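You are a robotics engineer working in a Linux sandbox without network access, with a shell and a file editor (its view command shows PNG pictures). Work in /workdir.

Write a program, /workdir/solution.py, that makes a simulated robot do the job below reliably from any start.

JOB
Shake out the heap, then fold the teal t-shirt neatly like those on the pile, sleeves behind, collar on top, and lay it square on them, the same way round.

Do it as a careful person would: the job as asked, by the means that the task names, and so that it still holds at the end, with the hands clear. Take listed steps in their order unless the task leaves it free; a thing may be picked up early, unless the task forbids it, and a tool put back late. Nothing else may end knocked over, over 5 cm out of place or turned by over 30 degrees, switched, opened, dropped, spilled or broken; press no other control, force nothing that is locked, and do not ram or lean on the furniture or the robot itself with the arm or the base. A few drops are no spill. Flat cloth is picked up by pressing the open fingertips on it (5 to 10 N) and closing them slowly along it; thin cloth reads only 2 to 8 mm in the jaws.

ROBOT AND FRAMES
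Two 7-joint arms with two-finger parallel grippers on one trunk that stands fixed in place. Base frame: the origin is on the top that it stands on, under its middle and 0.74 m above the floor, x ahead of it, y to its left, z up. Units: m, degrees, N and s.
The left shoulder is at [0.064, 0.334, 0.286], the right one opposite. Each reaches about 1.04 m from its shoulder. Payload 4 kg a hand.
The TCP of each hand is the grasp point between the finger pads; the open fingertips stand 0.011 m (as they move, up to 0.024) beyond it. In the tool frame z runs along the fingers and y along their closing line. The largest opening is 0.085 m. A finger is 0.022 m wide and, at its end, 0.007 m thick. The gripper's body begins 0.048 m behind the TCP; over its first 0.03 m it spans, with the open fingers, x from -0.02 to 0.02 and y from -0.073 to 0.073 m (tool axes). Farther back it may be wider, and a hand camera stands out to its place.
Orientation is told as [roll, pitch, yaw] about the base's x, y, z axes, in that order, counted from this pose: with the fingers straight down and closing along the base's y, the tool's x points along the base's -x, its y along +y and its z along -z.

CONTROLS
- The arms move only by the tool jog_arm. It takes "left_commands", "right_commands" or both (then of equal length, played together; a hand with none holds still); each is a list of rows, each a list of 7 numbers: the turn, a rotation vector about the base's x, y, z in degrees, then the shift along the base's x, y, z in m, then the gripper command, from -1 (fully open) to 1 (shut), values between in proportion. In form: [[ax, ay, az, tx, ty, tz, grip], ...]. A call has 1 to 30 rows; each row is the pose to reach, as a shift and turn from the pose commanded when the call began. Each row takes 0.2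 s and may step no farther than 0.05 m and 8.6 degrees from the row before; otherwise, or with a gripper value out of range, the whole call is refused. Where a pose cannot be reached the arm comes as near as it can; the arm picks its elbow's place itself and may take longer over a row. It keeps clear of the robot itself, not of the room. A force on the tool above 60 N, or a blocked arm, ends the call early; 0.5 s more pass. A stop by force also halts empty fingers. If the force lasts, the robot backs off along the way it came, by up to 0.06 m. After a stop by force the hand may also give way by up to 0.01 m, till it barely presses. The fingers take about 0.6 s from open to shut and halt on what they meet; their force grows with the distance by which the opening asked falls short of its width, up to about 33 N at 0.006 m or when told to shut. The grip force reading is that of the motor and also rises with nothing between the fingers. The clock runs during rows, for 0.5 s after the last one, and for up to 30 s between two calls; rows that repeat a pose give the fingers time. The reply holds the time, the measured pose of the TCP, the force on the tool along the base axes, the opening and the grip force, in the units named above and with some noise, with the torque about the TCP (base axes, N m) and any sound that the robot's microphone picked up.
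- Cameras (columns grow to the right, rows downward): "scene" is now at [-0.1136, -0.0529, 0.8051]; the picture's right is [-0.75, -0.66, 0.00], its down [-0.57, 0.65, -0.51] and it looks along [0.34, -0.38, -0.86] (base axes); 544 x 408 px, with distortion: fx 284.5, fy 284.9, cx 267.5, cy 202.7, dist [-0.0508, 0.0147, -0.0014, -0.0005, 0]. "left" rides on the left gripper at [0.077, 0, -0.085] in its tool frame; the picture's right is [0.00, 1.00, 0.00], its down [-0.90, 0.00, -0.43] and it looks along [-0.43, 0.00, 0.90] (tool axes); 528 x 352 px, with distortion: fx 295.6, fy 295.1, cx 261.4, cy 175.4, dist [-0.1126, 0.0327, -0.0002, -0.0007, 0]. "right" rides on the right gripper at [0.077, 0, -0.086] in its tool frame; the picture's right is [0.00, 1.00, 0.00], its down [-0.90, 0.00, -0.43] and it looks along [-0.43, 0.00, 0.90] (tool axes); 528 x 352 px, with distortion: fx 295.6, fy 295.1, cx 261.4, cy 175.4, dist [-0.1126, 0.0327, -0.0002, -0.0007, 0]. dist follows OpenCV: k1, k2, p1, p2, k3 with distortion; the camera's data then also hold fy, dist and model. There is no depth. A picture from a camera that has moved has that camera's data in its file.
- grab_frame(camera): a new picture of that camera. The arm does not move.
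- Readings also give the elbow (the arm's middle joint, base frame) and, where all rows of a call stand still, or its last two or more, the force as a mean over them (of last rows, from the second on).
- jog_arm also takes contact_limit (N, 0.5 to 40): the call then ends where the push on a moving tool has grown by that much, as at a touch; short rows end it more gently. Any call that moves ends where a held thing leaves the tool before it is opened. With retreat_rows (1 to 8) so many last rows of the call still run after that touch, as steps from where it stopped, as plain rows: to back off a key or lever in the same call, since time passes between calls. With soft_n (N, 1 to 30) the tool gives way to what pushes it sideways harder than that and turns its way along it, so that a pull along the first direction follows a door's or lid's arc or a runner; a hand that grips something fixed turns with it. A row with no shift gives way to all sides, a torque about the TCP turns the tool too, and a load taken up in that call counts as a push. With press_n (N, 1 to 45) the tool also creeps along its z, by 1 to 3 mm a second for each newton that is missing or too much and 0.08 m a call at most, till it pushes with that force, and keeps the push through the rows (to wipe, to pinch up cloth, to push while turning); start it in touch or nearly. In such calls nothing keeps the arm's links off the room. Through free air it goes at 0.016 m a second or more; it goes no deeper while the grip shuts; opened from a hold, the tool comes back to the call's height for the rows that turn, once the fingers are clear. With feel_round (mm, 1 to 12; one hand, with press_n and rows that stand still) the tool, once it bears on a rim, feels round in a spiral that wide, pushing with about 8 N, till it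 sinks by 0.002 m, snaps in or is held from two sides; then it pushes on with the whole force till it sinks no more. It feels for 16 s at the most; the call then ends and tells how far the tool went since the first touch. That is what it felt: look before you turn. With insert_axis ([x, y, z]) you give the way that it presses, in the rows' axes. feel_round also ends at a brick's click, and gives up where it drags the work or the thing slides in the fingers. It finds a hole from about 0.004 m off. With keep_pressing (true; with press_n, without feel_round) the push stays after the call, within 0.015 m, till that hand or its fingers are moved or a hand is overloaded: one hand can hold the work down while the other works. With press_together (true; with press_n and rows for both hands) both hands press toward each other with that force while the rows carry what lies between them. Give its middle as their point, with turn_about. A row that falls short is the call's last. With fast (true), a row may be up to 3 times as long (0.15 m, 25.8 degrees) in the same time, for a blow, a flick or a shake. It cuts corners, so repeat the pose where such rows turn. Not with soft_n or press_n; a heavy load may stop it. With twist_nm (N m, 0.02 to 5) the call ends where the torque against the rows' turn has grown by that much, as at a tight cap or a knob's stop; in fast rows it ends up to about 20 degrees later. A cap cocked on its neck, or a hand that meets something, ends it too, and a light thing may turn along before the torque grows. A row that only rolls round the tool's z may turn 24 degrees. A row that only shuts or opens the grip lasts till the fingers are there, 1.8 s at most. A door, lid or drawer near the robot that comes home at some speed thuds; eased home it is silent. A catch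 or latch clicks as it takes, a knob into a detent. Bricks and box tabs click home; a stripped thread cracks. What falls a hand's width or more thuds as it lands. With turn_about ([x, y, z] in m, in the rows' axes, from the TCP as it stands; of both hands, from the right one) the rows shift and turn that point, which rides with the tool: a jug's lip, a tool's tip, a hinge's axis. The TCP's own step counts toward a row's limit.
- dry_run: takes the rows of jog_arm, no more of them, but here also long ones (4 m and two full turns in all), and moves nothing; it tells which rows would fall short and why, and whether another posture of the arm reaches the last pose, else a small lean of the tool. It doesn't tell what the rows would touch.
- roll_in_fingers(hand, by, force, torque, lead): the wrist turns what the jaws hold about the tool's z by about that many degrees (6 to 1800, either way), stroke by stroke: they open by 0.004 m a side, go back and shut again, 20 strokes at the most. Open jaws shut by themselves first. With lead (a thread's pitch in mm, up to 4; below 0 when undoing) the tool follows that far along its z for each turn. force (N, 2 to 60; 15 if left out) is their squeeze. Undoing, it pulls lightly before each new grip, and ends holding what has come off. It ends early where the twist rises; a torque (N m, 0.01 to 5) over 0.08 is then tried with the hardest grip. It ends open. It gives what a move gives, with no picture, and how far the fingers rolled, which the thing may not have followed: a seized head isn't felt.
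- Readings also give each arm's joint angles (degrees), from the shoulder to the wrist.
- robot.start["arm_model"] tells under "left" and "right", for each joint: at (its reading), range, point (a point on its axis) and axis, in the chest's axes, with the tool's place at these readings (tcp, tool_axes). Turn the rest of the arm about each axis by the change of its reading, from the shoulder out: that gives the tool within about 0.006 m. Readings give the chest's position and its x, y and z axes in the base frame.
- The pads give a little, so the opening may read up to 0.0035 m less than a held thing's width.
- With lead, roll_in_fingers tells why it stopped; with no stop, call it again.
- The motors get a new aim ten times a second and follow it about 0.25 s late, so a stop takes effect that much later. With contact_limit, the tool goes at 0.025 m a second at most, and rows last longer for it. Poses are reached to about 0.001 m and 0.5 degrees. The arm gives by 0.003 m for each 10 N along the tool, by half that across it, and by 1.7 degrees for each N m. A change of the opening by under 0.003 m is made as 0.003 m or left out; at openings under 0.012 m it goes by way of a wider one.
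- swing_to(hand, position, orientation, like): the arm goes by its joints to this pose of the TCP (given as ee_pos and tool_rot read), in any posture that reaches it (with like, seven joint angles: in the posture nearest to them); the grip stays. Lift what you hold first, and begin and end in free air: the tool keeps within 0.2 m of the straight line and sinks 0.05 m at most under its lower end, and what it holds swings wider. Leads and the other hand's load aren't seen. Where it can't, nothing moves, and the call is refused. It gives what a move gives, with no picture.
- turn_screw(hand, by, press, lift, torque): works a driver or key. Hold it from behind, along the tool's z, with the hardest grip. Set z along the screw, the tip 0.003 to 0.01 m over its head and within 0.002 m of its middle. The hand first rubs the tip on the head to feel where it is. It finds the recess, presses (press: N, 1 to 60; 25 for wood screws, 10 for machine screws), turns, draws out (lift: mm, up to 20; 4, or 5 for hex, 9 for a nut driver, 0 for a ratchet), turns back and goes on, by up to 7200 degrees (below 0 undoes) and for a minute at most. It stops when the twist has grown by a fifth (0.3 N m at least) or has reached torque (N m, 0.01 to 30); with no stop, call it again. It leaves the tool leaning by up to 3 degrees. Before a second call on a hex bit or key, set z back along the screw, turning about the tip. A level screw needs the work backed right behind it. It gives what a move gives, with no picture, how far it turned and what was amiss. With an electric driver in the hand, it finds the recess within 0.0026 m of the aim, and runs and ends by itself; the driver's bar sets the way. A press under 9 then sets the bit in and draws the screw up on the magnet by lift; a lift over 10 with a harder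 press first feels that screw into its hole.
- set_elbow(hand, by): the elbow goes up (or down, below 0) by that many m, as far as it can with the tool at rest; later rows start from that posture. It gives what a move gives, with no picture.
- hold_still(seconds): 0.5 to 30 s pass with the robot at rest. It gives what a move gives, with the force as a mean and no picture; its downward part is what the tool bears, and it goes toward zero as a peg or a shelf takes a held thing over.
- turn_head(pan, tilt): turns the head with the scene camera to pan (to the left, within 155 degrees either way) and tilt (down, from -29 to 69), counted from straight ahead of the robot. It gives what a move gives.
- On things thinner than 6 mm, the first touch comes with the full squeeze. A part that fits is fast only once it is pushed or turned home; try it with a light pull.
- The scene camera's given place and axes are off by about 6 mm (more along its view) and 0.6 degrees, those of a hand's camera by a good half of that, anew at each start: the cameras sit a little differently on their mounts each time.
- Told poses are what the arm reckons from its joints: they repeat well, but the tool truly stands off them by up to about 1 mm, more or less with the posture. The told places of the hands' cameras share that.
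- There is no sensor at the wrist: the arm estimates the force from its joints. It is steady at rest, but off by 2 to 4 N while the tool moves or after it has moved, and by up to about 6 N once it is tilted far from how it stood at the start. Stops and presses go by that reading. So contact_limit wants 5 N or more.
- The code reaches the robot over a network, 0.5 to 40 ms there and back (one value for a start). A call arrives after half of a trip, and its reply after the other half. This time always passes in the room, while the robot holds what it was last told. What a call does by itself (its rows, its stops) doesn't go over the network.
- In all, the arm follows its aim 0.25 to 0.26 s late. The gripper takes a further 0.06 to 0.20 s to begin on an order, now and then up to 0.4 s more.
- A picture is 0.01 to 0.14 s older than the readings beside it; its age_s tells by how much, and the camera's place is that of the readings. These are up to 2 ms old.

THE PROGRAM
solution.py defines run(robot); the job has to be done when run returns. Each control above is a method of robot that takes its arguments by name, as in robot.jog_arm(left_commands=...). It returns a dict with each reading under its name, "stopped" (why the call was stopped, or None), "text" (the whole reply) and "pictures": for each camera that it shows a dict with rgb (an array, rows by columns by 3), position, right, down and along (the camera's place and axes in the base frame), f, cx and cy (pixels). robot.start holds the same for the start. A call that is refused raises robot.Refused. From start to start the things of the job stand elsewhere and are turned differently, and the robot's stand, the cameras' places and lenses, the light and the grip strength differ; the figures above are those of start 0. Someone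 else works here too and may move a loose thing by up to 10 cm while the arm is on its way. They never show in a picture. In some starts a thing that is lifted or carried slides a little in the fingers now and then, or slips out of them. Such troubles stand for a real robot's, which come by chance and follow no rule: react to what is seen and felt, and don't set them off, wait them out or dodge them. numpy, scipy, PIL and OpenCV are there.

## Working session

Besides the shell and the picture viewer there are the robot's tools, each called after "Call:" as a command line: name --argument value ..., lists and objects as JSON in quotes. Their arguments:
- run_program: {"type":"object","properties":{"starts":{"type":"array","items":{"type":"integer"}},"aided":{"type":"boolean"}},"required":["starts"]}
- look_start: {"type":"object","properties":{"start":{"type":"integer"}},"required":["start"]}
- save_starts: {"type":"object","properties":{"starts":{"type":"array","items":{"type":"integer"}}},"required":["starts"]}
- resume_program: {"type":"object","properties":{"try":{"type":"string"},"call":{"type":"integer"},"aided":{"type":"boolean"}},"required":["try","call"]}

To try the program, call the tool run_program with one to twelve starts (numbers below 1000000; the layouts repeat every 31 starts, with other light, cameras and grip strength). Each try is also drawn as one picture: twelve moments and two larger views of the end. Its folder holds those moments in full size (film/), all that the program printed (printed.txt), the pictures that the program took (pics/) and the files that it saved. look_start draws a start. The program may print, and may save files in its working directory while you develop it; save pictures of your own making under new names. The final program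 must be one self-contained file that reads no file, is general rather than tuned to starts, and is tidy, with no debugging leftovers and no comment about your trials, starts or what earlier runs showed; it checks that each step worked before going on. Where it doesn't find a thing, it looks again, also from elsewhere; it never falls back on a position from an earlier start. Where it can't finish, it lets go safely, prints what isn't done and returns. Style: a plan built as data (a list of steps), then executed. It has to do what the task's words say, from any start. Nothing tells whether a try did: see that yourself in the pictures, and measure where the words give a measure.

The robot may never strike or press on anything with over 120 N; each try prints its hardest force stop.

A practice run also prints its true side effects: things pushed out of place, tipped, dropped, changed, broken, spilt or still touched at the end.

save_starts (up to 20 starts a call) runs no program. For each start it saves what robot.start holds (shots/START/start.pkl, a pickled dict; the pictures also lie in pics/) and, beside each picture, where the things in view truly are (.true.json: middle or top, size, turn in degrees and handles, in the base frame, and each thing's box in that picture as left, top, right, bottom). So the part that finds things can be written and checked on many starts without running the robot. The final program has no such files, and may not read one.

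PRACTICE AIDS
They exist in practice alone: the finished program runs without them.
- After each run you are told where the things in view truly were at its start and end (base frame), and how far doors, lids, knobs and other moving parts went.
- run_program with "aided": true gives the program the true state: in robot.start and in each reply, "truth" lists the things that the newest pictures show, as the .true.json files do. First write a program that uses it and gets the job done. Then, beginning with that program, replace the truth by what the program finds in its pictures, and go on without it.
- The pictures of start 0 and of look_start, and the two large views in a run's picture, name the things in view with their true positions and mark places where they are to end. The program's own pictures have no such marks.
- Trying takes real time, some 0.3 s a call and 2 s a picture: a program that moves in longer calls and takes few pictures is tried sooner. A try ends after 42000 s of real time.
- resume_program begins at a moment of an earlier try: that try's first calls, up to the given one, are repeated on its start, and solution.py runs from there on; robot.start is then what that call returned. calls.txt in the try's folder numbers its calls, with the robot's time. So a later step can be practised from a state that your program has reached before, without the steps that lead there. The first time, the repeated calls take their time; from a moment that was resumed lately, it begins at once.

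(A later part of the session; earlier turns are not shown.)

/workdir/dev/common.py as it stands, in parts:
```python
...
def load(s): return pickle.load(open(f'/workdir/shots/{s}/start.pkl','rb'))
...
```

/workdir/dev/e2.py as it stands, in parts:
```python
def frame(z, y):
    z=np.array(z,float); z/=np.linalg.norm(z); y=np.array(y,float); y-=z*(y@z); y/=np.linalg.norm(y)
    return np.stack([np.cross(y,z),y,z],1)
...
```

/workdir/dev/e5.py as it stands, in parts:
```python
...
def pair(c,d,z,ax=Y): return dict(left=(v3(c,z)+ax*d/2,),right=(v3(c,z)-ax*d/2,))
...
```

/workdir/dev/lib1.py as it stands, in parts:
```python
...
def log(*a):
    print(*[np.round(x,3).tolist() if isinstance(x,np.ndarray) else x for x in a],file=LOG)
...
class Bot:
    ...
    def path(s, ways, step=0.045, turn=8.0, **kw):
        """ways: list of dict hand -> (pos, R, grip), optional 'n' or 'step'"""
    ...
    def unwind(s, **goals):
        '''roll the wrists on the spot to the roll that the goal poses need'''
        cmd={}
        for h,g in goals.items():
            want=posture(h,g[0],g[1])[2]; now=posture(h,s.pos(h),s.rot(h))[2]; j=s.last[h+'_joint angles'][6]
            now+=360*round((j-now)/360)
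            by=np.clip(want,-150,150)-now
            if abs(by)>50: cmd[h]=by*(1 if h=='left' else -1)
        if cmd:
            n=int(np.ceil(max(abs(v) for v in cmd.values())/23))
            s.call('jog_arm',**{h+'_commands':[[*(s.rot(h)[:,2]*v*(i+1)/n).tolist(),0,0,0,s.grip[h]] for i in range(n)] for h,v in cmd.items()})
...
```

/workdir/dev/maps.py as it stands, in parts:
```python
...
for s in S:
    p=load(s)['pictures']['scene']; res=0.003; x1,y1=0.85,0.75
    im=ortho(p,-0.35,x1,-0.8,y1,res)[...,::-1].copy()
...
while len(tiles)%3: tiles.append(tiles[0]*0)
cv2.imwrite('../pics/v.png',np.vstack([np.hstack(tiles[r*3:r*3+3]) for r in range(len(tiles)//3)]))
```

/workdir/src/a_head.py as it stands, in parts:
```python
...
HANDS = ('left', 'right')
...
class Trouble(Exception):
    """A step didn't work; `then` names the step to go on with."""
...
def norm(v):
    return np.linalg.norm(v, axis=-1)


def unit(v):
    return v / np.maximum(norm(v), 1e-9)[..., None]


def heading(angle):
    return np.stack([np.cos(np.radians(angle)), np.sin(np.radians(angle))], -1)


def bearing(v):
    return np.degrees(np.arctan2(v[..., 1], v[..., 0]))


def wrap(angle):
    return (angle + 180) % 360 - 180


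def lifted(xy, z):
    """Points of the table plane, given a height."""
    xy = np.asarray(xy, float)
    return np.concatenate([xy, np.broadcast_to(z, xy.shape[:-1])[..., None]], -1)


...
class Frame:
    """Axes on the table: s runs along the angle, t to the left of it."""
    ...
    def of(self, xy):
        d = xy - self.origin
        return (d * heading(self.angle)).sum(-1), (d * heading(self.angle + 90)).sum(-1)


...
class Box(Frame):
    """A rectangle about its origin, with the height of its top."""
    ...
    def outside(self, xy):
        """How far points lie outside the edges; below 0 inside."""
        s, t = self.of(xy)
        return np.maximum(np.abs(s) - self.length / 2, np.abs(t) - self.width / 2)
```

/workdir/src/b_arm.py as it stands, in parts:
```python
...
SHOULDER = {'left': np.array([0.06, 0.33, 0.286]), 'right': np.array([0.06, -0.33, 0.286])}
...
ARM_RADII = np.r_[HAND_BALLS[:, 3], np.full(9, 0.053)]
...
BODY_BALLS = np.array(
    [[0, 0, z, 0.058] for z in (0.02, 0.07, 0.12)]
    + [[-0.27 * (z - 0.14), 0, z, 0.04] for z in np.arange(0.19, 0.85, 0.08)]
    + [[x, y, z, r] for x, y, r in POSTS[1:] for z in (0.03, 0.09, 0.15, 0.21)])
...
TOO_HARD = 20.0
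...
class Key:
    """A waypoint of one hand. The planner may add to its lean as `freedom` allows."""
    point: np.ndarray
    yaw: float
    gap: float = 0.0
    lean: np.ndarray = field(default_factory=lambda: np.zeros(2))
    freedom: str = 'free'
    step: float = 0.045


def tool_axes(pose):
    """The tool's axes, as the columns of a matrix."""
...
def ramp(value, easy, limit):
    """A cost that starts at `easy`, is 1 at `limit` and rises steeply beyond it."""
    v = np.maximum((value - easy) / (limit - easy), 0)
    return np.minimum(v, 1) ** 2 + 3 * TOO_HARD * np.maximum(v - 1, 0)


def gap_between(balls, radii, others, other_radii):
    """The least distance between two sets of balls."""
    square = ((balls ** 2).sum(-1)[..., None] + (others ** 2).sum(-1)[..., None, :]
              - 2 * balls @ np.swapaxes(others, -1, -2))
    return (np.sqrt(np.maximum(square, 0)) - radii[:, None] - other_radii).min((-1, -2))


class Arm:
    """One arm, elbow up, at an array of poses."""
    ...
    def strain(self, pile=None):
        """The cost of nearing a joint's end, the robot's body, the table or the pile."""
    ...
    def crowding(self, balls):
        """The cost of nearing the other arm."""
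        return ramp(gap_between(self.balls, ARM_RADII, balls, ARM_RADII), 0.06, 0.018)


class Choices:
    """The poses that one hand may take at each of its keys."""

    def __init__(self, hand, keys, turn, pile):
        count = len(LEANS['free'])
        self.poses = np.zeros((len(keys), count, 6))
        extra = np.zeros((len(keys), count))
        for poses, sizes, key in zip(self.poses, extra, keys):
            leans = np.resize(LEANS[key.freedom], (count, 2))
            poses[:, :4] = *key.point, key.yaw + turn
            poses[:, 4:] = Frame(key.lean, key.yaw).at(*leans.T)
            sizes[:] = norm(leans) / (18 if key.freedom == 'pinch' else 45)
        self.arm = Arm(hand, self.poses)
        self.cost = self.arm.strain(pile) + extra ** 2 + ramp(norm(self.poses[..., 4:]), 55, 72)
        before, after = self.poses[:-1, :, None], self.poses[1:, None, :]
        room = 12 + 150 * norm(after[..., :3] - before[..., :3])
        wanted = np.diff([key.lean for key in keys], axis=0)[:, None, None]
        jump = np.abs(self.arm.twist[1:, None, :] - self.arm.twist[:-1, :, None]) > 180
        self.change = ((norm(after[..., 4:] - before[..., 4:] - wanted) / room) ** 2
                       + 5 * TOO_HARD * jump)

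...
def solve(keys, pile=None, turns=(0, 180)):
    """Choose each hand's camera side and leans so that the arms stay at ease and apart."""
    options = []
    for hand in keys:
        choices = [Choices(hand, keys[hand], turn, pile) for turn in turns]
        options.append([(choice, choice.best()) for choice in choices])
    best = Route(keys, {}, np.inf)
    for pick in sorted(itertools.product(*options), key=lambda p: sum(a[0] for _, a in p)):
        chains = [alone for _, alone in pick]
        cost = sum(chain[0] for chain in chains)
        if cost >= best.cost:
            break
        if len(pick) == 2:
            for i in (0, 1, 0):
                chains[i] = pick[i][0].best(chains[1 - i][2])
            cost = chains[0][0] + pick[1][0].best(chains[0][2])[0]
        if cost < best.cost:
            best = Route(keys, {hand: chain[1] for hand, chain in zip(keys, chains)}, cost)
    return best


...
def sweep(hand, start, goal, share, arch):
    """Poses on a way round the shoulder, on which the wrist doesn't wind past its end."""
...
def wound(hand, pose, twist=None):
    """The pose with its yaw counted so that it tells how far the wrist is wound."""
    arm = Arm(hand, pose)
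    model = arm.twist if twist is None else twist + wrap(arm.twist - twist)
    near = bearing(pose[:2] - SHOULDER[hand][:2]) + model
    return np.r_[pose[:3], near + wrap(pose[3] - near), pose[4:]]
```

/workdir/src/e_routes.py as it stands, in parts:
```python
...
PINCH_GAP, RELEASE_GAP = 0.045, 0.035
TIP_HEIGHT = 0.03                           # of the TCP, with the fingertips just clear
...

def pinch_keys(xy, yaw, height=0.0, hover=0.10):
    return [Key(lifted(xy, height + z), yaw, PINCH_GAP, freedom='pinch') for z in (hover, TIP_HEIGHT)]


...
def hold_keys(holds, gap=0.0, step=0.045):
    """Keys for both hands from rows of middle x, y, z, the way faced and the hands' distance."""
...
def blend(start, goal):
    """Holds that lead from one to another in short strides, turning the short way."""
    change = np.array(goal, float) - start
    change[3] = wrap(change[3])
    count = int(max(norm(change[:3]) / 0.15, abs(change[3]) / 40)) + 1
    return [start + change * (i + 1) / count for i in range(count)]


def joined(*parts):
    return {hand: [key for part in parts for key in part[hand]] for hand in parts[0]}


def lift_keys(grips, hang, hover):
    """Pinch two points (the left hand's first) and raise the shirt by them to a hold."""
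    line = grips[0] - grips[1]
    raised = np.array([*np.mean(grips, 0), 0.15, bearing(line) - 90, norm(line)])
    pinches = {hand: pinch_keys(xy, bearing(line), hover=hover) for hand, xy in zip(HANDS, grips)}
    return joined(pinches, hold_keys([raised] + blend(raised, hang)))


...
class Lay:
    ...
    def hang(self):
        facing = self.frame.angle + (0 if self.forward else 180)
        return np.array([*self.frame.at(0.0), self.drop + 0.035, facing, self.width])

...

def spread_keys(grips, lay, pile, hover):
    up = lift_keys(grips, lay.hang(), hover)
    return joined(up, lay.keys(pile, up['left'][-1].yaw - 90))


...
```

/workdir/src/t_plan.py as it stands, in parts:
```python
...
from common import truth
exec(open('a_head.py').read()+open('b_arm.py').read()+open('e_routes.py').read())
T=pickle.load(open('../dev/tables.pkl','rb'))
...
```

```bash
cd /workdir/src; python3 - <<'E'
s=open('b_arm.py').read()
s=s.replace('''    """A waypoint of one hand. The planner may add to its lean as `freedom` allows."""''','''    """A waypoint of one hand; `freedom` and `slack` tell how its lean and yaw may vary."""''')
s=s.replace("""    freedom: str = 'free'
""","""    freedom: str = 'free'
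    slack: float = 0.0
""")
s=s.replace("def __init__(self, hand, keys, turn, pile):","def __init__(self, hand, keys, turn, skew, pile):")
s=s.replace("""            poses[:, :4] = *key.point, key.yaw + turn
            poses[:, 4:] = Frame(key.lean, key.yaw).at(*leans.T)
            sizes[:] = norm(leans) / (18 if key.freedom == 'pinch' else 45)
""","""            yaw = key.yaw + skew * key.slack
            poses[:, :4] = *key.point, yaw + turn
            poses[:, 4:] = Frame(key.lean, yaw).at(*leans.T)
            extra[:] = ((norm(leans) / (20 if key.freedom == 'pinch' else 50)) ** 2
                        + (skew * key.slack / 50) ** 2)
""")
s=s.replace("""        extra = np.zeros((len(keys), count))
        for poses, sizes, key in zip(self.poses, extra, keys):""","""        extras = np.zeros((len(keys), count))
        for poses, extra, key in zip(self.poses, extras, keys):""")
s=s.replace("self.arm.strain(pile) + extra ** 2 +","self.arm.strain(pile) + extras +")
s=s.replace("room = 12 + 150 *","room = 15 + 250 *")
s=s.replace("""        choices = [Choices(hand, keys[hand], turn, pile) for turn in turns]
""","""        skews = (-1, -0.5, 0, 0.5, 1) if any(key.slack for key in keys[hand]) else (0,)
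        choices = [Choices(hand, keys[hand], turn, skew, pile) for turn in turns for skew in skews]
""")
s=s.replace("""    for pick in sorted(itertools.product(*options), key=lambda p: sum(a[0] for _, a in p)):""","""    for pick in sorted(itertools.product(*options), key=lambda p: sum(a[0] for _, a in p))[:16]:""")
open('b_arm.py','w').write(s)
s=open('e_routes.py').read()
s=s.replace("""def pinch_keys(xy, yaw, height=0.0, hover=0.10):
    return [Key(lifted(xy, height + z), yaw, PINCH_GAP, freedom='pinch') for z in (hover, TIP_HEIGHT)]""","""def pinch_keys(xy, yaw, height=0.0, hover=0.10, slack=0.0):
    return [Key(lifted(xy, height + z), yaw, PINCH_GAP, freedom='pinch', slack=slack)
            for z in (hover, TIP_HEIGHT)]""")
s=s.replace("def lift_keys(grips, hang, hover):","def lift_keys(grips, hang, hover, slack):")
s=s.replace("""    pinches = {hand: pinch_keys(xy, bearing(line), hover=hover) for hand, xy in zip(HANDS, grips)}
    return joined(pinches, hold_keys([raised] + blend(raised, hang)))""","""    pinches = {hand: pinch_keys(xy, bearing(line), 0.0, hover, slack)
               for hand, xy in zip(HANDS, grips)}
    rising = {hand: [replace(track[0], slack=0.7 * slack)]
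              for hand, track in hold_keys([raised]).items()}
    return joined(pinches, rising, hold_keys(blend(raised, hang)))""")
s=s.replace("""def spread_keys(grips, lay, pile, hover):
    up = lift_keys(grips, lay.hang(), hover)""","""def spread_keys(grips, lay, pile, hover, slack):
    up = lift_keys(grips, lay.hang(), hover, slack)""")
open('e_routes.py','w').write(s)
E
cat > c_robot.py <<'E'

# ---------------------------------------------------------------- moving the robot

FULL_GAP = 0.085
PRESS, FIRM_GRIP, EMPTY_GAP = 7.0, 12.0, 0.0008


def grip_command(gap):
    return float(np.clip(1 - 2 * gap / FULL_GAP, -1, 1))


def other_hand(hand):
    return HANDS[1 - HANDS.index(hand)]


def stride(a, b, step, turn):
    """How many rows it takes from one pose to the next."""
    return max(norm(b[:3] - a[:3]) / step, norm(b[3:6] - a[3:6]) / turn)


class Rig:
    """The robot, moved by poses and routes."""

    def __init__(self, robot):
        self.robot, self.state, self.pile = robot, dict(robot.start), None
        self.gap = {hand: self.state[hand + '_width'] for hand in HANDS}

    def call(self, name, **arguments):
        try:
            reply = getattr(self.robot, name)(**arguments)
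        except self.robot.Refused as refusal:
            raise Trouble(f'the robot refused a move ({refusal})') from refusal
        self.state.update(reply)
        return reply

    def axes(self, hand):
        turn = Rotation.from_euler('xyz', self.state[hand + '_tool_rot'], degrees=True)
        return turn.as_matrix() * [-1, 1, -1]

    def pose(self, hand):
        axes = self.axes(hand)
        lean = np.degrees(np.arccos(np.clip(-axes[2, 2], -1, 1))) * unit(-axes[:2, 2])
        pose = np.r_[self.state[hand + '_ee_pos'], 0, lean]
        x, y, _ = axes[:, 0] @ tool_axes(pose)
        pose[3] = -np.degrees(np.arctan2(y, x))
        roll = self.state[hand + '_joint angles'][6]
        return wound(hand, pose, -roll if hand == 'left' else roll)

    def holds(self, hand):
        return self.gap[hand] == 0 and self.state[hand + '_width'] > EMPTY_GAP

    def play(self, rows, **options):
        """Play rows of pose and gap for one or both hands; tells why it stopped, if it did."""
        count = len(next(iter(rows.values())))
        for part in np.array_split(np.arange(count), -(-count // 30)):
            commands = {}
            for hand, track in rows.items():
                turn = Rotation.from_matrix(tool_axes(track[part]) @ self.axes(hand).T)
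                commands[hand + '_commands'] = np.c_[
                    turn.as_rotvec(degrees=True), track[part, :3] - self.state[hand + '_ee_pos'],
                    [grip_command(gap) for gap in track[part, 6]]].tolist()
                self.gap[hand] = track[part[-1], 6]
            stopped = self.call('jog_arm', **commands, **options)['stopped']
            if stopped:
                return stopped
        return None

    def arrive(self, rows, **options):
        stopped = self.play(rows, **options)
        if stopped:
            raise Trouble(f'a move was stopped ({stopped})')
        for hand, track in rows.items():
            if norm(track[-1, :3] - self.state[hand + '_ee_pos']) > 0.02:
                raise Trouble(f'the {hand} hand fell short')

    def rows(self, route, first=0, last=None):
        """Rows from where the hands are through some keys of a route."""
        rows = {hand: [] for hand in route.keys}
        now = {hand: self.pose(hand) for hand in route.keys}
        for hand, pose in now.items():
            yaw = route.poses[hand][first, 3]
            pose[3] = yaw + wrap(pose[3] - yaw)
        for i in range(len(next(iter(route.keys.values()))))[first:last]:
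            count = 1 + int(max(stride(now[hand], route.poses[hand][i], keys[i].step,
                                       180 * keys[i].step) for hand, keys in route.keys.items()))
            for hand, keys in route.keys.items():
                way = np.linspace(now[hand], route.poses[hand][i], count + 1)[1:]
                rows[hand] += [np.r_[pose, keys[i].gap] for pose in way]
                now[hand] = way[-1]
        return {hand: np.array(track) for hand, track in rows.items()}

    def follow(self, route, first=0, last=None, **options):
        self.arrive(self.rows(route, first, last), **options)

    def rests(self, hand):
        """Poses at which an idle hand may wait, the present one first."""
        now, centre = self.pose(hand), SHOULDER[hand][:2]
        twist = np.clip(now[3] - bearing(now[:2] - centre), -100, 100)
        return np.array([now] + [[*(centre + 0.36 * heading(way)), 0.27, way + twist, 0, 0]
                                 for way in np.sign(centre[1]) * np.array([0, 30, 60, 90])])

    def rest_beside(self, hand, balls, extra=0.0):
        """The nearest rest that keeps a hand clear of the other arm's balls along a route."""
        rests = self.rests(hand)
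        arm = Arm(hand, rests[:, None])
        room = gap_between(arm.balls, ARM_RADII, balls, ARM_RADII).min(-1)
        cost = ramp(room, 0.11, 0.04) + ramp(rests[:, 2], 0.1, 0.07) + extra
        return rests[np.argmin(cost + 0.1 * np.arange(len(rests)))]

    def way_to(self, goals):
        """The cheapest of a few ways on which both empty hands get to their goals."""
        share = np.linspace(0, 1, 25)
        timings = {'with': share, 'before': np.minimum(2 * share, 1),
                   'after': np.maximum(2 * share - 1, 0)}
        ways, arms, costs = {}, {}, {}
        for hand, timing, arch in itertools.product(HANDS, timings, (0.0, 0.12)):
            way = sweep(hand, self.pose(hand), wound(hand, goals[hand]), timings[timing], arch)
            arms[hand, timing, arch] = arm = Arm(hand, way)
            ways[hand, timing, arch] = way
            costs[hand, timing, arch] = arm.strain(self.pile).sum() + 20 * arch + 2 * (timing != 'with')
        pairs = itertools.product(*([k for k in ways if k[0] == hand] for hand in HANDS))
        scored = {(a, b): costs[a] + costs[b] + arms[a].crowding(arms[b].balls).sum()
                  for a, b in pairs}
        best = min(scored, key=scored.get)
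        room = gap_between(arms[best[0]].balls, ARM_RADII, arms[best[1]].balls, ARM_RADII)
        return {k[0]: ways[k] for k in best}, room.min() > min(0.02, room[0], room[-1]) - 0.005

    def travel(self, goals, gaps):
        """Take the empty hands to two poses, by way of their rests if they would meet."""
        ways, clear = self.way_to(goals)
        if not clear:
            self.glide(self.way_to({hand: self.rests(hand)[2] for hand in HANDS})[0], gaps)
            ways, clear = self.way_to(goals)
        if not clear:
            raise Trouble("the arms are in each other's way")
        self.glide(ways, gaps)

    def glide(self, ways, gaps):
        """Run along ways briskly, easing in and out."""
        strides = np.max([[stride(a, b, 0.085, 20) for a, b in zip(way, way[1:])]
                          for way in ways.values()], 0)
        gone = np.r_[0, np.cumsum(strides + 1e-6)]
        share = np.linspace(0, 1, int(1.15 * gone[-1]) + 3)[1:]
        at = gone[-1] * (share - 0.15 * np.sin(2 * np.pi * share) / (2 * np.pi))
        self.arrive({hand: np.column_stack([np.interp(at, gone, column) for column in way.T]
                                           + [np.full(len(at), gaps.get(hand, self.gap[hand]))])
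                     for hand, way in ways.items()}, fast=True)

    def approach(self, route):
        """Go to a route's first keys; a hand with no part in it waits out of the way."""
        if route.cost > 4 * TOO_HARD:
            raise Trouble('the cloth lies where the hands cannot get at it')
        goals = {hand: poses[0] for hand, poses in route.poses.items()}
        for hand in set(HANDS) - set(goals):
            busy = other_hand(hand)
            goals[hand] = self.rest_beside(hand, Arm(busy, route.poses[busy]).balls)
        self.travel(goals, {hand: keys[0].gap for hand, keys in route.keys.items()})

    def work_fingers(self, hands, gaps, rise=0.0, **options):
        rows = [[0, 0, 0, 0, 0, rise, grip_command(gap)] for gap in gaps]
        self.call('jog_arm', **{hand + '_commands': rows for hand in hands}, **options)
        self.gap.update({hand: gaps[-1] for hand in hands})

    def pinch(self, route):
        """Come down from a route's first keys, press the fingertips on the cloth and close."""
        hands = list(route.keys)
        self.follow(route, 1, 2)
        self.work_fingers(hands, [self.gap[hands[0]]] * 3 + [0.0], press_n=PRESS)
        weak = [hand for hand in hands if self.state[hand + '_gripper_force'] < FIRM_GRIP]
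        if weak:
            self.work_fingers(weak, [0.0, 0.011, 0.0], rise=0.004)
        for hand in hands:
            if not self.holds(hand):
                raise Trouble(f'the {hand} hand caught no cloth')

E
cat > d_vision.py <<'E'

# ---------------------------------------------------------------- seeing

CLOTH_HEIGHT = 0.008        # of a lying edge, as seen from above


def disc(radius):
    return cv2.getStructuringElement(cv2.MORPH_ELLIPSE, (2 * radius + 1,) * 2)


def morph(mask, operation, radius):
    return cv2.morphologyEx(mask.astype(np.uint8), operation, disc(radius)) > 0


def behind_fingers(x, y):
    """Which rays of a hand camera may end on its open fingers."""
    return ((y > 0.10 + 0.6 * np.maximum(np.abs(x) - 0.49, 0))
            & (np.abs(x) > 0.28 + 0.45 * np.maximum(y - 0.28, 0)))


class Picture:
    """A camera's picture, and which of its pixels aren't covered by the robot."""

    def __init__(self, data, balls, radii, on_hand):
        self.data, self.position = data, np.array(data['position'])
        self.axes = np.array([data['right'], data['down'], data['along']]).T
        self.rgb = np.ascontiguousarray(data['rgb']).astype(np.float32)
        height, width = self.rgb.shape[:2]
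        self.clear = np.zeros((height, width), np.float32)
        self.clear[2:-2, 2:-2] = 1
        depths = (balls - self.position) @ self.axes[:, 2]
        for pixel, depth, radius in zip(self.pixels(balls), depths, radii):
            if depth > 0.15 and pixel[0] > -9999:
                size = data['f'] * radius / depth
                cv2.circle(self.clear, (int(pixel[0]), int(pixel[1])), int(1.15 * size), 0, -1)
        if on_hand:
            rows, columns = np.indices((height, width))
            self.clear[behind_fingers((columns - data['cx']) / data['f'],
                                      (rows - data['cy']) / data['f'])] = 0

    def pixels(self, points):
        data, local = self.data, (points - self.position) @ self.axes
        x, y = np.moveaxis(local[..., :2] / np.maximum(local[..., 2:], 1e-3), -1, 0)
        k1, k2, p1, p2, k3 = data.get('dist', np.zeros(5))
        r = x * x + y * y
        grown = 1 + r * (k1 + r * (k2 + r * k3))
        u = data['f'] * (x * grown + 2 * p1 * x * y + p2 * (r + 2 * x * x)) + data['cx']
        v = data.get('fy', data['f']) * (y * grown + p1 * (r + 2 * y * y) + 2 * p2 * x * y) + data['cy']
        return np.where((r < 2.2)[..., None], np.stack([u, v], -1), -9999).astype(np.float32)


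class TopView:
    """A picture redrawn from above on a level plane, in a frame's rows (s) and columns (t)."""

    def __init__(self, picture, frame, height=CLOTH_HEIGHT, half=0.42, cell=0.002):
        self.picture, self.frame, self.height, self.cell = picture, frame, height, cell
        self.ticks = np.arange(-half, half, cell)
        self.xy = frame.at(self.ticks[:, None], self.ticks[None, :])
        pixels = picture.pixels(lifted(self.xy, height))
        self.rgb = cv2.remap(picture.rgb, pixels, None, cv2.INTER_LINEAR)
        self.clear = cv2.remap(picture.clear, pixels, None, cv2.INTER_NEAREST) > 0
        self.inside = cv2.remap(np.ones_like(picture.clear), pixels, None, cv2.INTER_LINEAR) > 0.99
        red, green, blue = np.moveaxis(np.log(cv2.GaussianBlur(self.rgb, (0, 0), 0.8) + 6), -1, 0)
        self.green_over_red, self.green_over_blue = green - red, green - blue

    def teal(self):
        """Cells of the shirts' colour, cut halfway between that and what lies around it."""
        cool = (self.green_over_red > 0.3) & (np.abs(self.green_over_blue) < 0.4) & self.inside
        core = morph(cool, cv2.MORPH_ERODE, max(1, round(0.012 / self.cell)))
        if not core.any():
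            return core
        depth, hue = np.median(self.green_over_red[core]), np.median(self.green_over_blue[core])
        near = np.abs(self.green_over_blue - hue) < 0.3
        teal = (self.green_over_red > max(0.4 * depth, 0.2)) & near & self.inside
        return morph(teal, cv2.MORPH_OPEN, max(1, round(0.004 / self.cell)))

    def pieces(self, mask, least=0.002):
        """The connected parts of a mask that have some area, largest first."""
        labels, _ = ndimage.label(mask)
        areas = np.bincount(labels.ravel())[1:] * self.cell ** 2
        return [labels == i + 1 for i in np.argsort(-areas) if areas[i] > least]

    def print_on(self, teal):
        """The patches of other colours on teal cloth."""
        closed = ndimage.binary_fill_holes(morph(teal, cv2.MORPH_CLOSE, round(0.024 / self.cell)))
        return morph(closed & ~teal & self.clear, cv2.MORPH_OPEN, round(0.01 / self.cell))

    def area(self, mask):
        return mask.sum() * self.cell ** 2

    def covered_by(self, box, margin):
        """The cells that a box stands on or hides."""
        eye, covered = self.picture.position, False
        for z in (self.height, box.top / 2, box.top):
            seen = eye[:2] + (self.xy - eye[:2]) * (eye[2] - z) / (eye[2] - self.height)
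            covered = covered | (box.outside(seen) < margin)
        return covered

    def outline(self, mask):
        """The edge of a mask's largest part, anticlockwise, about a cell from point to point."""
        contours, _ = cv2.findContours(mask.astype(np.uint8), cv2.RETR_EXTERNAL, cv2.CHAIN_APPROX_NONE)
        columns, rows = max(contours, key=cv2.contourArea)[:, 0].T
        points = ndimage.gaussian_filter1d(self.xy[rows, columns], 1.2, axis=0, mode='wrap')
        x, y = points.T
        return points if (x * np.roll(y, -1) - y * np.roll(x, -1)).sum() > 0 else points[::-1]

    def sample(self, mask, xy):
        index = np.round((np.stack(self.frame.of(xy)) - self.ticks[0]) / self.cell).astype(int)
        return mask[tuple(np.clip(index, 0, len(self.ticks) - 1))]


@dataclass
class Corner:
    point: np.ndarray
    inward: np.ndarray
    angle: float


def corners(outline, reach=11):
    """The outward corners of an outline."""
    before, after = (unit(np.roll(outline, shift, 0) - outline) for shift in (reach, -reach))
    angle = (bearing(before) - bearing(after)) % 360
    sharp = (angle == ndimage.minimum_filter1d(angle, 2 * reach, mode='wrap')) & (angle < 150)
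    return [Corner(outline[i], unit(before[i] + after[i]), angle[i]) for i in np.flatnonzero(sharp)]


def fit_box(outline, angle, swing=10):
    """The rectangle whose sides run closest along an outline, at about the given angle."""
    def fit(way):
        s, t = Frame(np.zeros(2), way).of(outline)
        ends, spread = [], 0.0
        for along, across in ((s, t), (t, s)):
            middle = np.abs(across - (across.max() + across.min()) / 2) < 0.38 * np.ptp(across)
            high = along > (along.max() + along.min()) / 2
            for side in (along[middle & ~high], along[middle & high]):
                side = side if len(side) else along
                ends.append(np.median(side))
                spread += np.abs(side - ends[-1]).sum()
        centre = Frame(np.zeros(2), way).at(np.mean(ends[:2]), np.mean(ends[2:]))
        return spread, Box(centre, way, ends[1] - ends[0], ends[3] - ends[2])
    return min((fit(angle + turn) for turn in np.arange(-swing, swing + 0.1, 0.5)),
               key=lambda pair: pair[0])[1]


def table_edges(picture, angle):
    """The rectangle at this angle whose edges best part the wooden top from the floor."""
    view = TopView(picture, Frame(np.zeros(2), angle), 0.0, half=1.1, cell=0.005)
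    red_less, blue_less = view.green_over_red, view.green_over_blue
    yellow = blue_less + 1.5 * red_less
    teal = morph((red_less > 0.45) & view.inside, cv2.MORPH_OPEN, 2)
    ring = morph(teal, cv2.MORPH_DILATE, 10) & ~morph(teal, cv2.MORPH_DILATE, 3) & view.inside
    wood = np.percentile(blue_less[ring], 80)
    wooden = (blue_less > wood - 0.22) & (red_less < 0.12) & view.inside
    beyond = view.inside & (red_less < 0.15)
    steps = {}
    for axis, sign in itertools.product((0, 1), (-1, 1)):
        def moved(image, cells):
            return np.roll(image, sign * cells, axis)
        step = (moved(yellow, 2) + moved(yellow, 3) - moved(yellow, -2) - moved(yellow, -3)) / 2
        step = np.clip(step, -0.12, 0.12) * (
            moved(wooden, 2) & moved(wooden, 3) & moved(beyond, -2) & moved(beyond, -3)
            & (moved(blue_less, -2) > wood / 3))
        steps[axis, sign] = step.T if axis else step
    cells, middle = np.argwhere(teal), len(view.ticks) // 2
    cells = cells[np.abs(cells - np.median(cells, 0)).max(1) < 72]
    inner_low = np.minimum(np.percentile(cells, 3, axis=0), middle - 12).astype(int)
    inner_high = np.maximum(np.percentile(cells, 97, axis=0) - 4, middle + 12).astype(int)
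    low, high, support = np.maximum(inner_low - 32, 0), inner_high + 16, np.zeros((2, 2))
    for axis in (0, 1) * 3:
        down, up = (steps[axis, sign][:, low[1 - axis]:high[1 - axis]].sum(1) for sign in (-1, 1))
        low[axis] = 5 + np.argmax(down[5:inner_low[axis]])
        high[axis] = inner_high[axis] + np.argmax(up[inner_high[axis]:-5])
        support[:, axis] = down[low[axis]], up[high[axis]]
    ends = view.ticks[np.array([low, high])]
    ends.flat[support.argmin()] = -1.0 if support.argmin() < 2 else 1.0     # the edge out of sight
    return (support.sum() - support.min(),
            Box(view.frame.at(*ends.mean(0)), angle, *(ends[1] - ends[0])))


def find_table(picture):
    def best(angles):
        return max((table_edges(picture, angle) for angle in angles), key=lambda pair: pair[0])[1]
    return best(best(np.arange(-44, 46, 2.0)).angle + np.arange(-1.5, 1.6, 0.5))

E
cat > /tmp/x.py <<'E'
import sys,time; sys.path.insert(0,'.')
from t_plan import *
from common import load
exec(open('c_robot.py').read()+open('d_vision.py').read())
tiles=[]
for s in list(range(33))+[62]:
    st=load(s)
    class R: start=st
    rig=Rig(R)
    err=[norm(Arm(h,rig.pose(h)).elbow-st[h+'_elbow']).round(2) for h in HANDS]
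    assert all(np.abs(tool_axes(rig.pose(h))-rig.axes(h)).max()<1e-6 for h in HANDS)
    balls=np.vstack([Arm(h,rig.pose(h)).balls for h in HANDS]+[BODY_BALLS[:,:3]]); radii=np.r_[ARM_RADII,ARM_RADII,BODY_BALLS[:,3]]
    p=Picture(st['pictures']['scene'],balls,radii,False)
    t=time.time(); tb=find_table(p); t=time.time()-t
    v=TopView(p,Frame(np.array([0.3,0]),0),0.02,half=0.8,cell=0.005); teal=v.teal()
    im=v.rgb[...,::-1].astype(np.uint8).copy(); im[~v.clear]//=2
    im[np.abs(tb.outside(v.xy))<0.004]=(0,0,255)
    for m in v.pieces(teal): im[m&~morph(m,cv2.MORPH_ERODE,1)]=(255,0,255)
    im=im[::-1,::-1].copy(); cv2.putText(im,str(s),(5,25),0,0.8,(0,0,255),2); tiles.append(cv2.resize(im[20:260],None,fx=0.8,fy=0.8,interpolation=cv2.INTER_AREA))
    print(s,err,[round(float(Arm(h,rig.pose(h)).twist)) for h in HANDS],[st[h+'_joint angles'][6] for h in HANDS],'%.1f'%t,[round(v.area(m),3) for m in v.pieces(teal)])
tiles+=[tiles[0]*0]*2
cv2.imwrite('../pics/v.png',np.vstack([np.hstack(tiles[r*6:r*6+6]) for r in range(6)]))
E
python3 /tmp/x.py | sed 's/np.float64//g'
```

```text
0 [(0.01), (0.02)] [-138, -141] [138.2, -135.5] 1.5 [(0.032), (0.017)]
1 [(0.02), (0.0)] [149, 132] [-143.7, 132.3] 1.4 [(0.034), (0.029)]
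2 [(0.27), (0.04)] [179, 146] [134.3, 140.2] 1.5 [(0.035), (0.029)]
3 [(0.04), (0.01)] [158, 133] [-150.4, 133.3] 1.5 [(0.032), (0.028)]
4 [(0.1), (0.02)] [165, 138] [-146.1, 135.8] 1.4 [(0.033), (0.029)]
5 [(0.13), (0.08)] [-159, 156] [136.4, 141.7] 1.4 [(0.033), (0.032)]
6 [(0.06), (0.01)] [157, 132] [-145.2, 132.3] 1.4 [(0.035), (0.029)]
7 [(0.04), (0.07)] [-159, 155] [151.6, 142.5] 1.3 [(0.035), (0.031)]
8 [(0.1), (0.07)] [-167, 154] [149.0, 141.4] 1.3 [(0.032), (0.03)]
9 [(0.11), (0.07)] [-161, 152] [142.4, 140.0] 1.3 [(0.032), (0.03)]
10 [(0.03), (0.07)] [-164, 155] [159.5, 141.6] 1.2 [(0.034), (0.03)]
11 [(0.07), (0.01)] [164, 134] [-149.6, 134.2] 1.2 [(0.032), (0.027)]
12 [(0.07), (0.03)] [-158, 143] [146.6, 139.2] 1.2 [(0.035), (0.032)]
13 [(0.08), (0.02)] [-169, 143] [156.0, 139.6] 1.2 [(0.035), (0.032)]
14 [(0.03), (0.01)] [139, 131] [-132.9, 130.5] 1.2 [(0.034), (0.016)]
15 [(0.01), (0.01)] [-137, -148] [136.7, -145.5] 1.2 [(0.032), (0.021)]
16 [(0.03), (0.01)] [150, 131] [-142.0, 131.5] 1.3 [(0.033), (0.028)]
17 [(0.15), (0.13)] [-161, 165] [133.9, 141.6] 1.2 [(0.037), (0.032)]
18 [(0.09), (0.01)] [163, 133] [-144.1, 133.2] 1.3 [(0.032), (0.028)]
19 [(0.0), (0.0)] [-127, -158] [128.2, -156.4] 1.3 [(0.029), (0.018)]
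20 [(0.11), (0.03)] [-164, 143] [144.8, 139.6] 1.3 [(0.035), (0.031)]
21 [(0.23), (0.03)] [178, 141] [140.7, 136.9] 1.3 [(0.032), (0.027)]
22 [(0.03), (0.07)] [-162, 154] [157.8, 142.3] 1.4 [(0.036), (0.033)]
23 [(0.16), (0.03)] [-172, 144] [144.6, 140.5] 1.5 [(0.032), (0.03)]
24 [(0.05), (0.07)] [-156, 154] [148.6, 142.1] 1.4 [(0.034), (0.03)]
25 [(0.05), (0.07)] [-158, 157] [149.9, 144.5] 1.5 [(0.033), (0.03)]
26 [(0.04), (0.0)] [156, 131] [-147.5, 131.3] 1.4 [(0.034), (0.028)]
27 [(0.16), (0.12)] [-172, 165] [144.6, 144.0] 1.5 [(0.034), (0.033)]
28 [(0.01), (0.06)] [-137, -147] [135.9, -135.7] 1.5 [(0.034), (0.022)]
29 [(0.0), (0.06)] [-134, -156] [135.1, -143.6] 1.5 [(0.03), (0.006), (0.003)]
30 [(0.0), (0.01)] [-134, -149] [134.6, -146.3] 1.4 [(0.036), (0.031)]
31 [(0.0), (0.03)] [-136, -153] [137.0, -146.9] 1.4 [(0.031), (0.006), (0.003)]
32 [(0.0), (0.0)] [151, 128] [-150.4, 128.4] 1.1 [(0.032), (0.029)]
62 [(0.0), (0.06)] [-138, -156] [139.0, -143.0] 1.1 [(0.032), (0.007), (0.003)]
```

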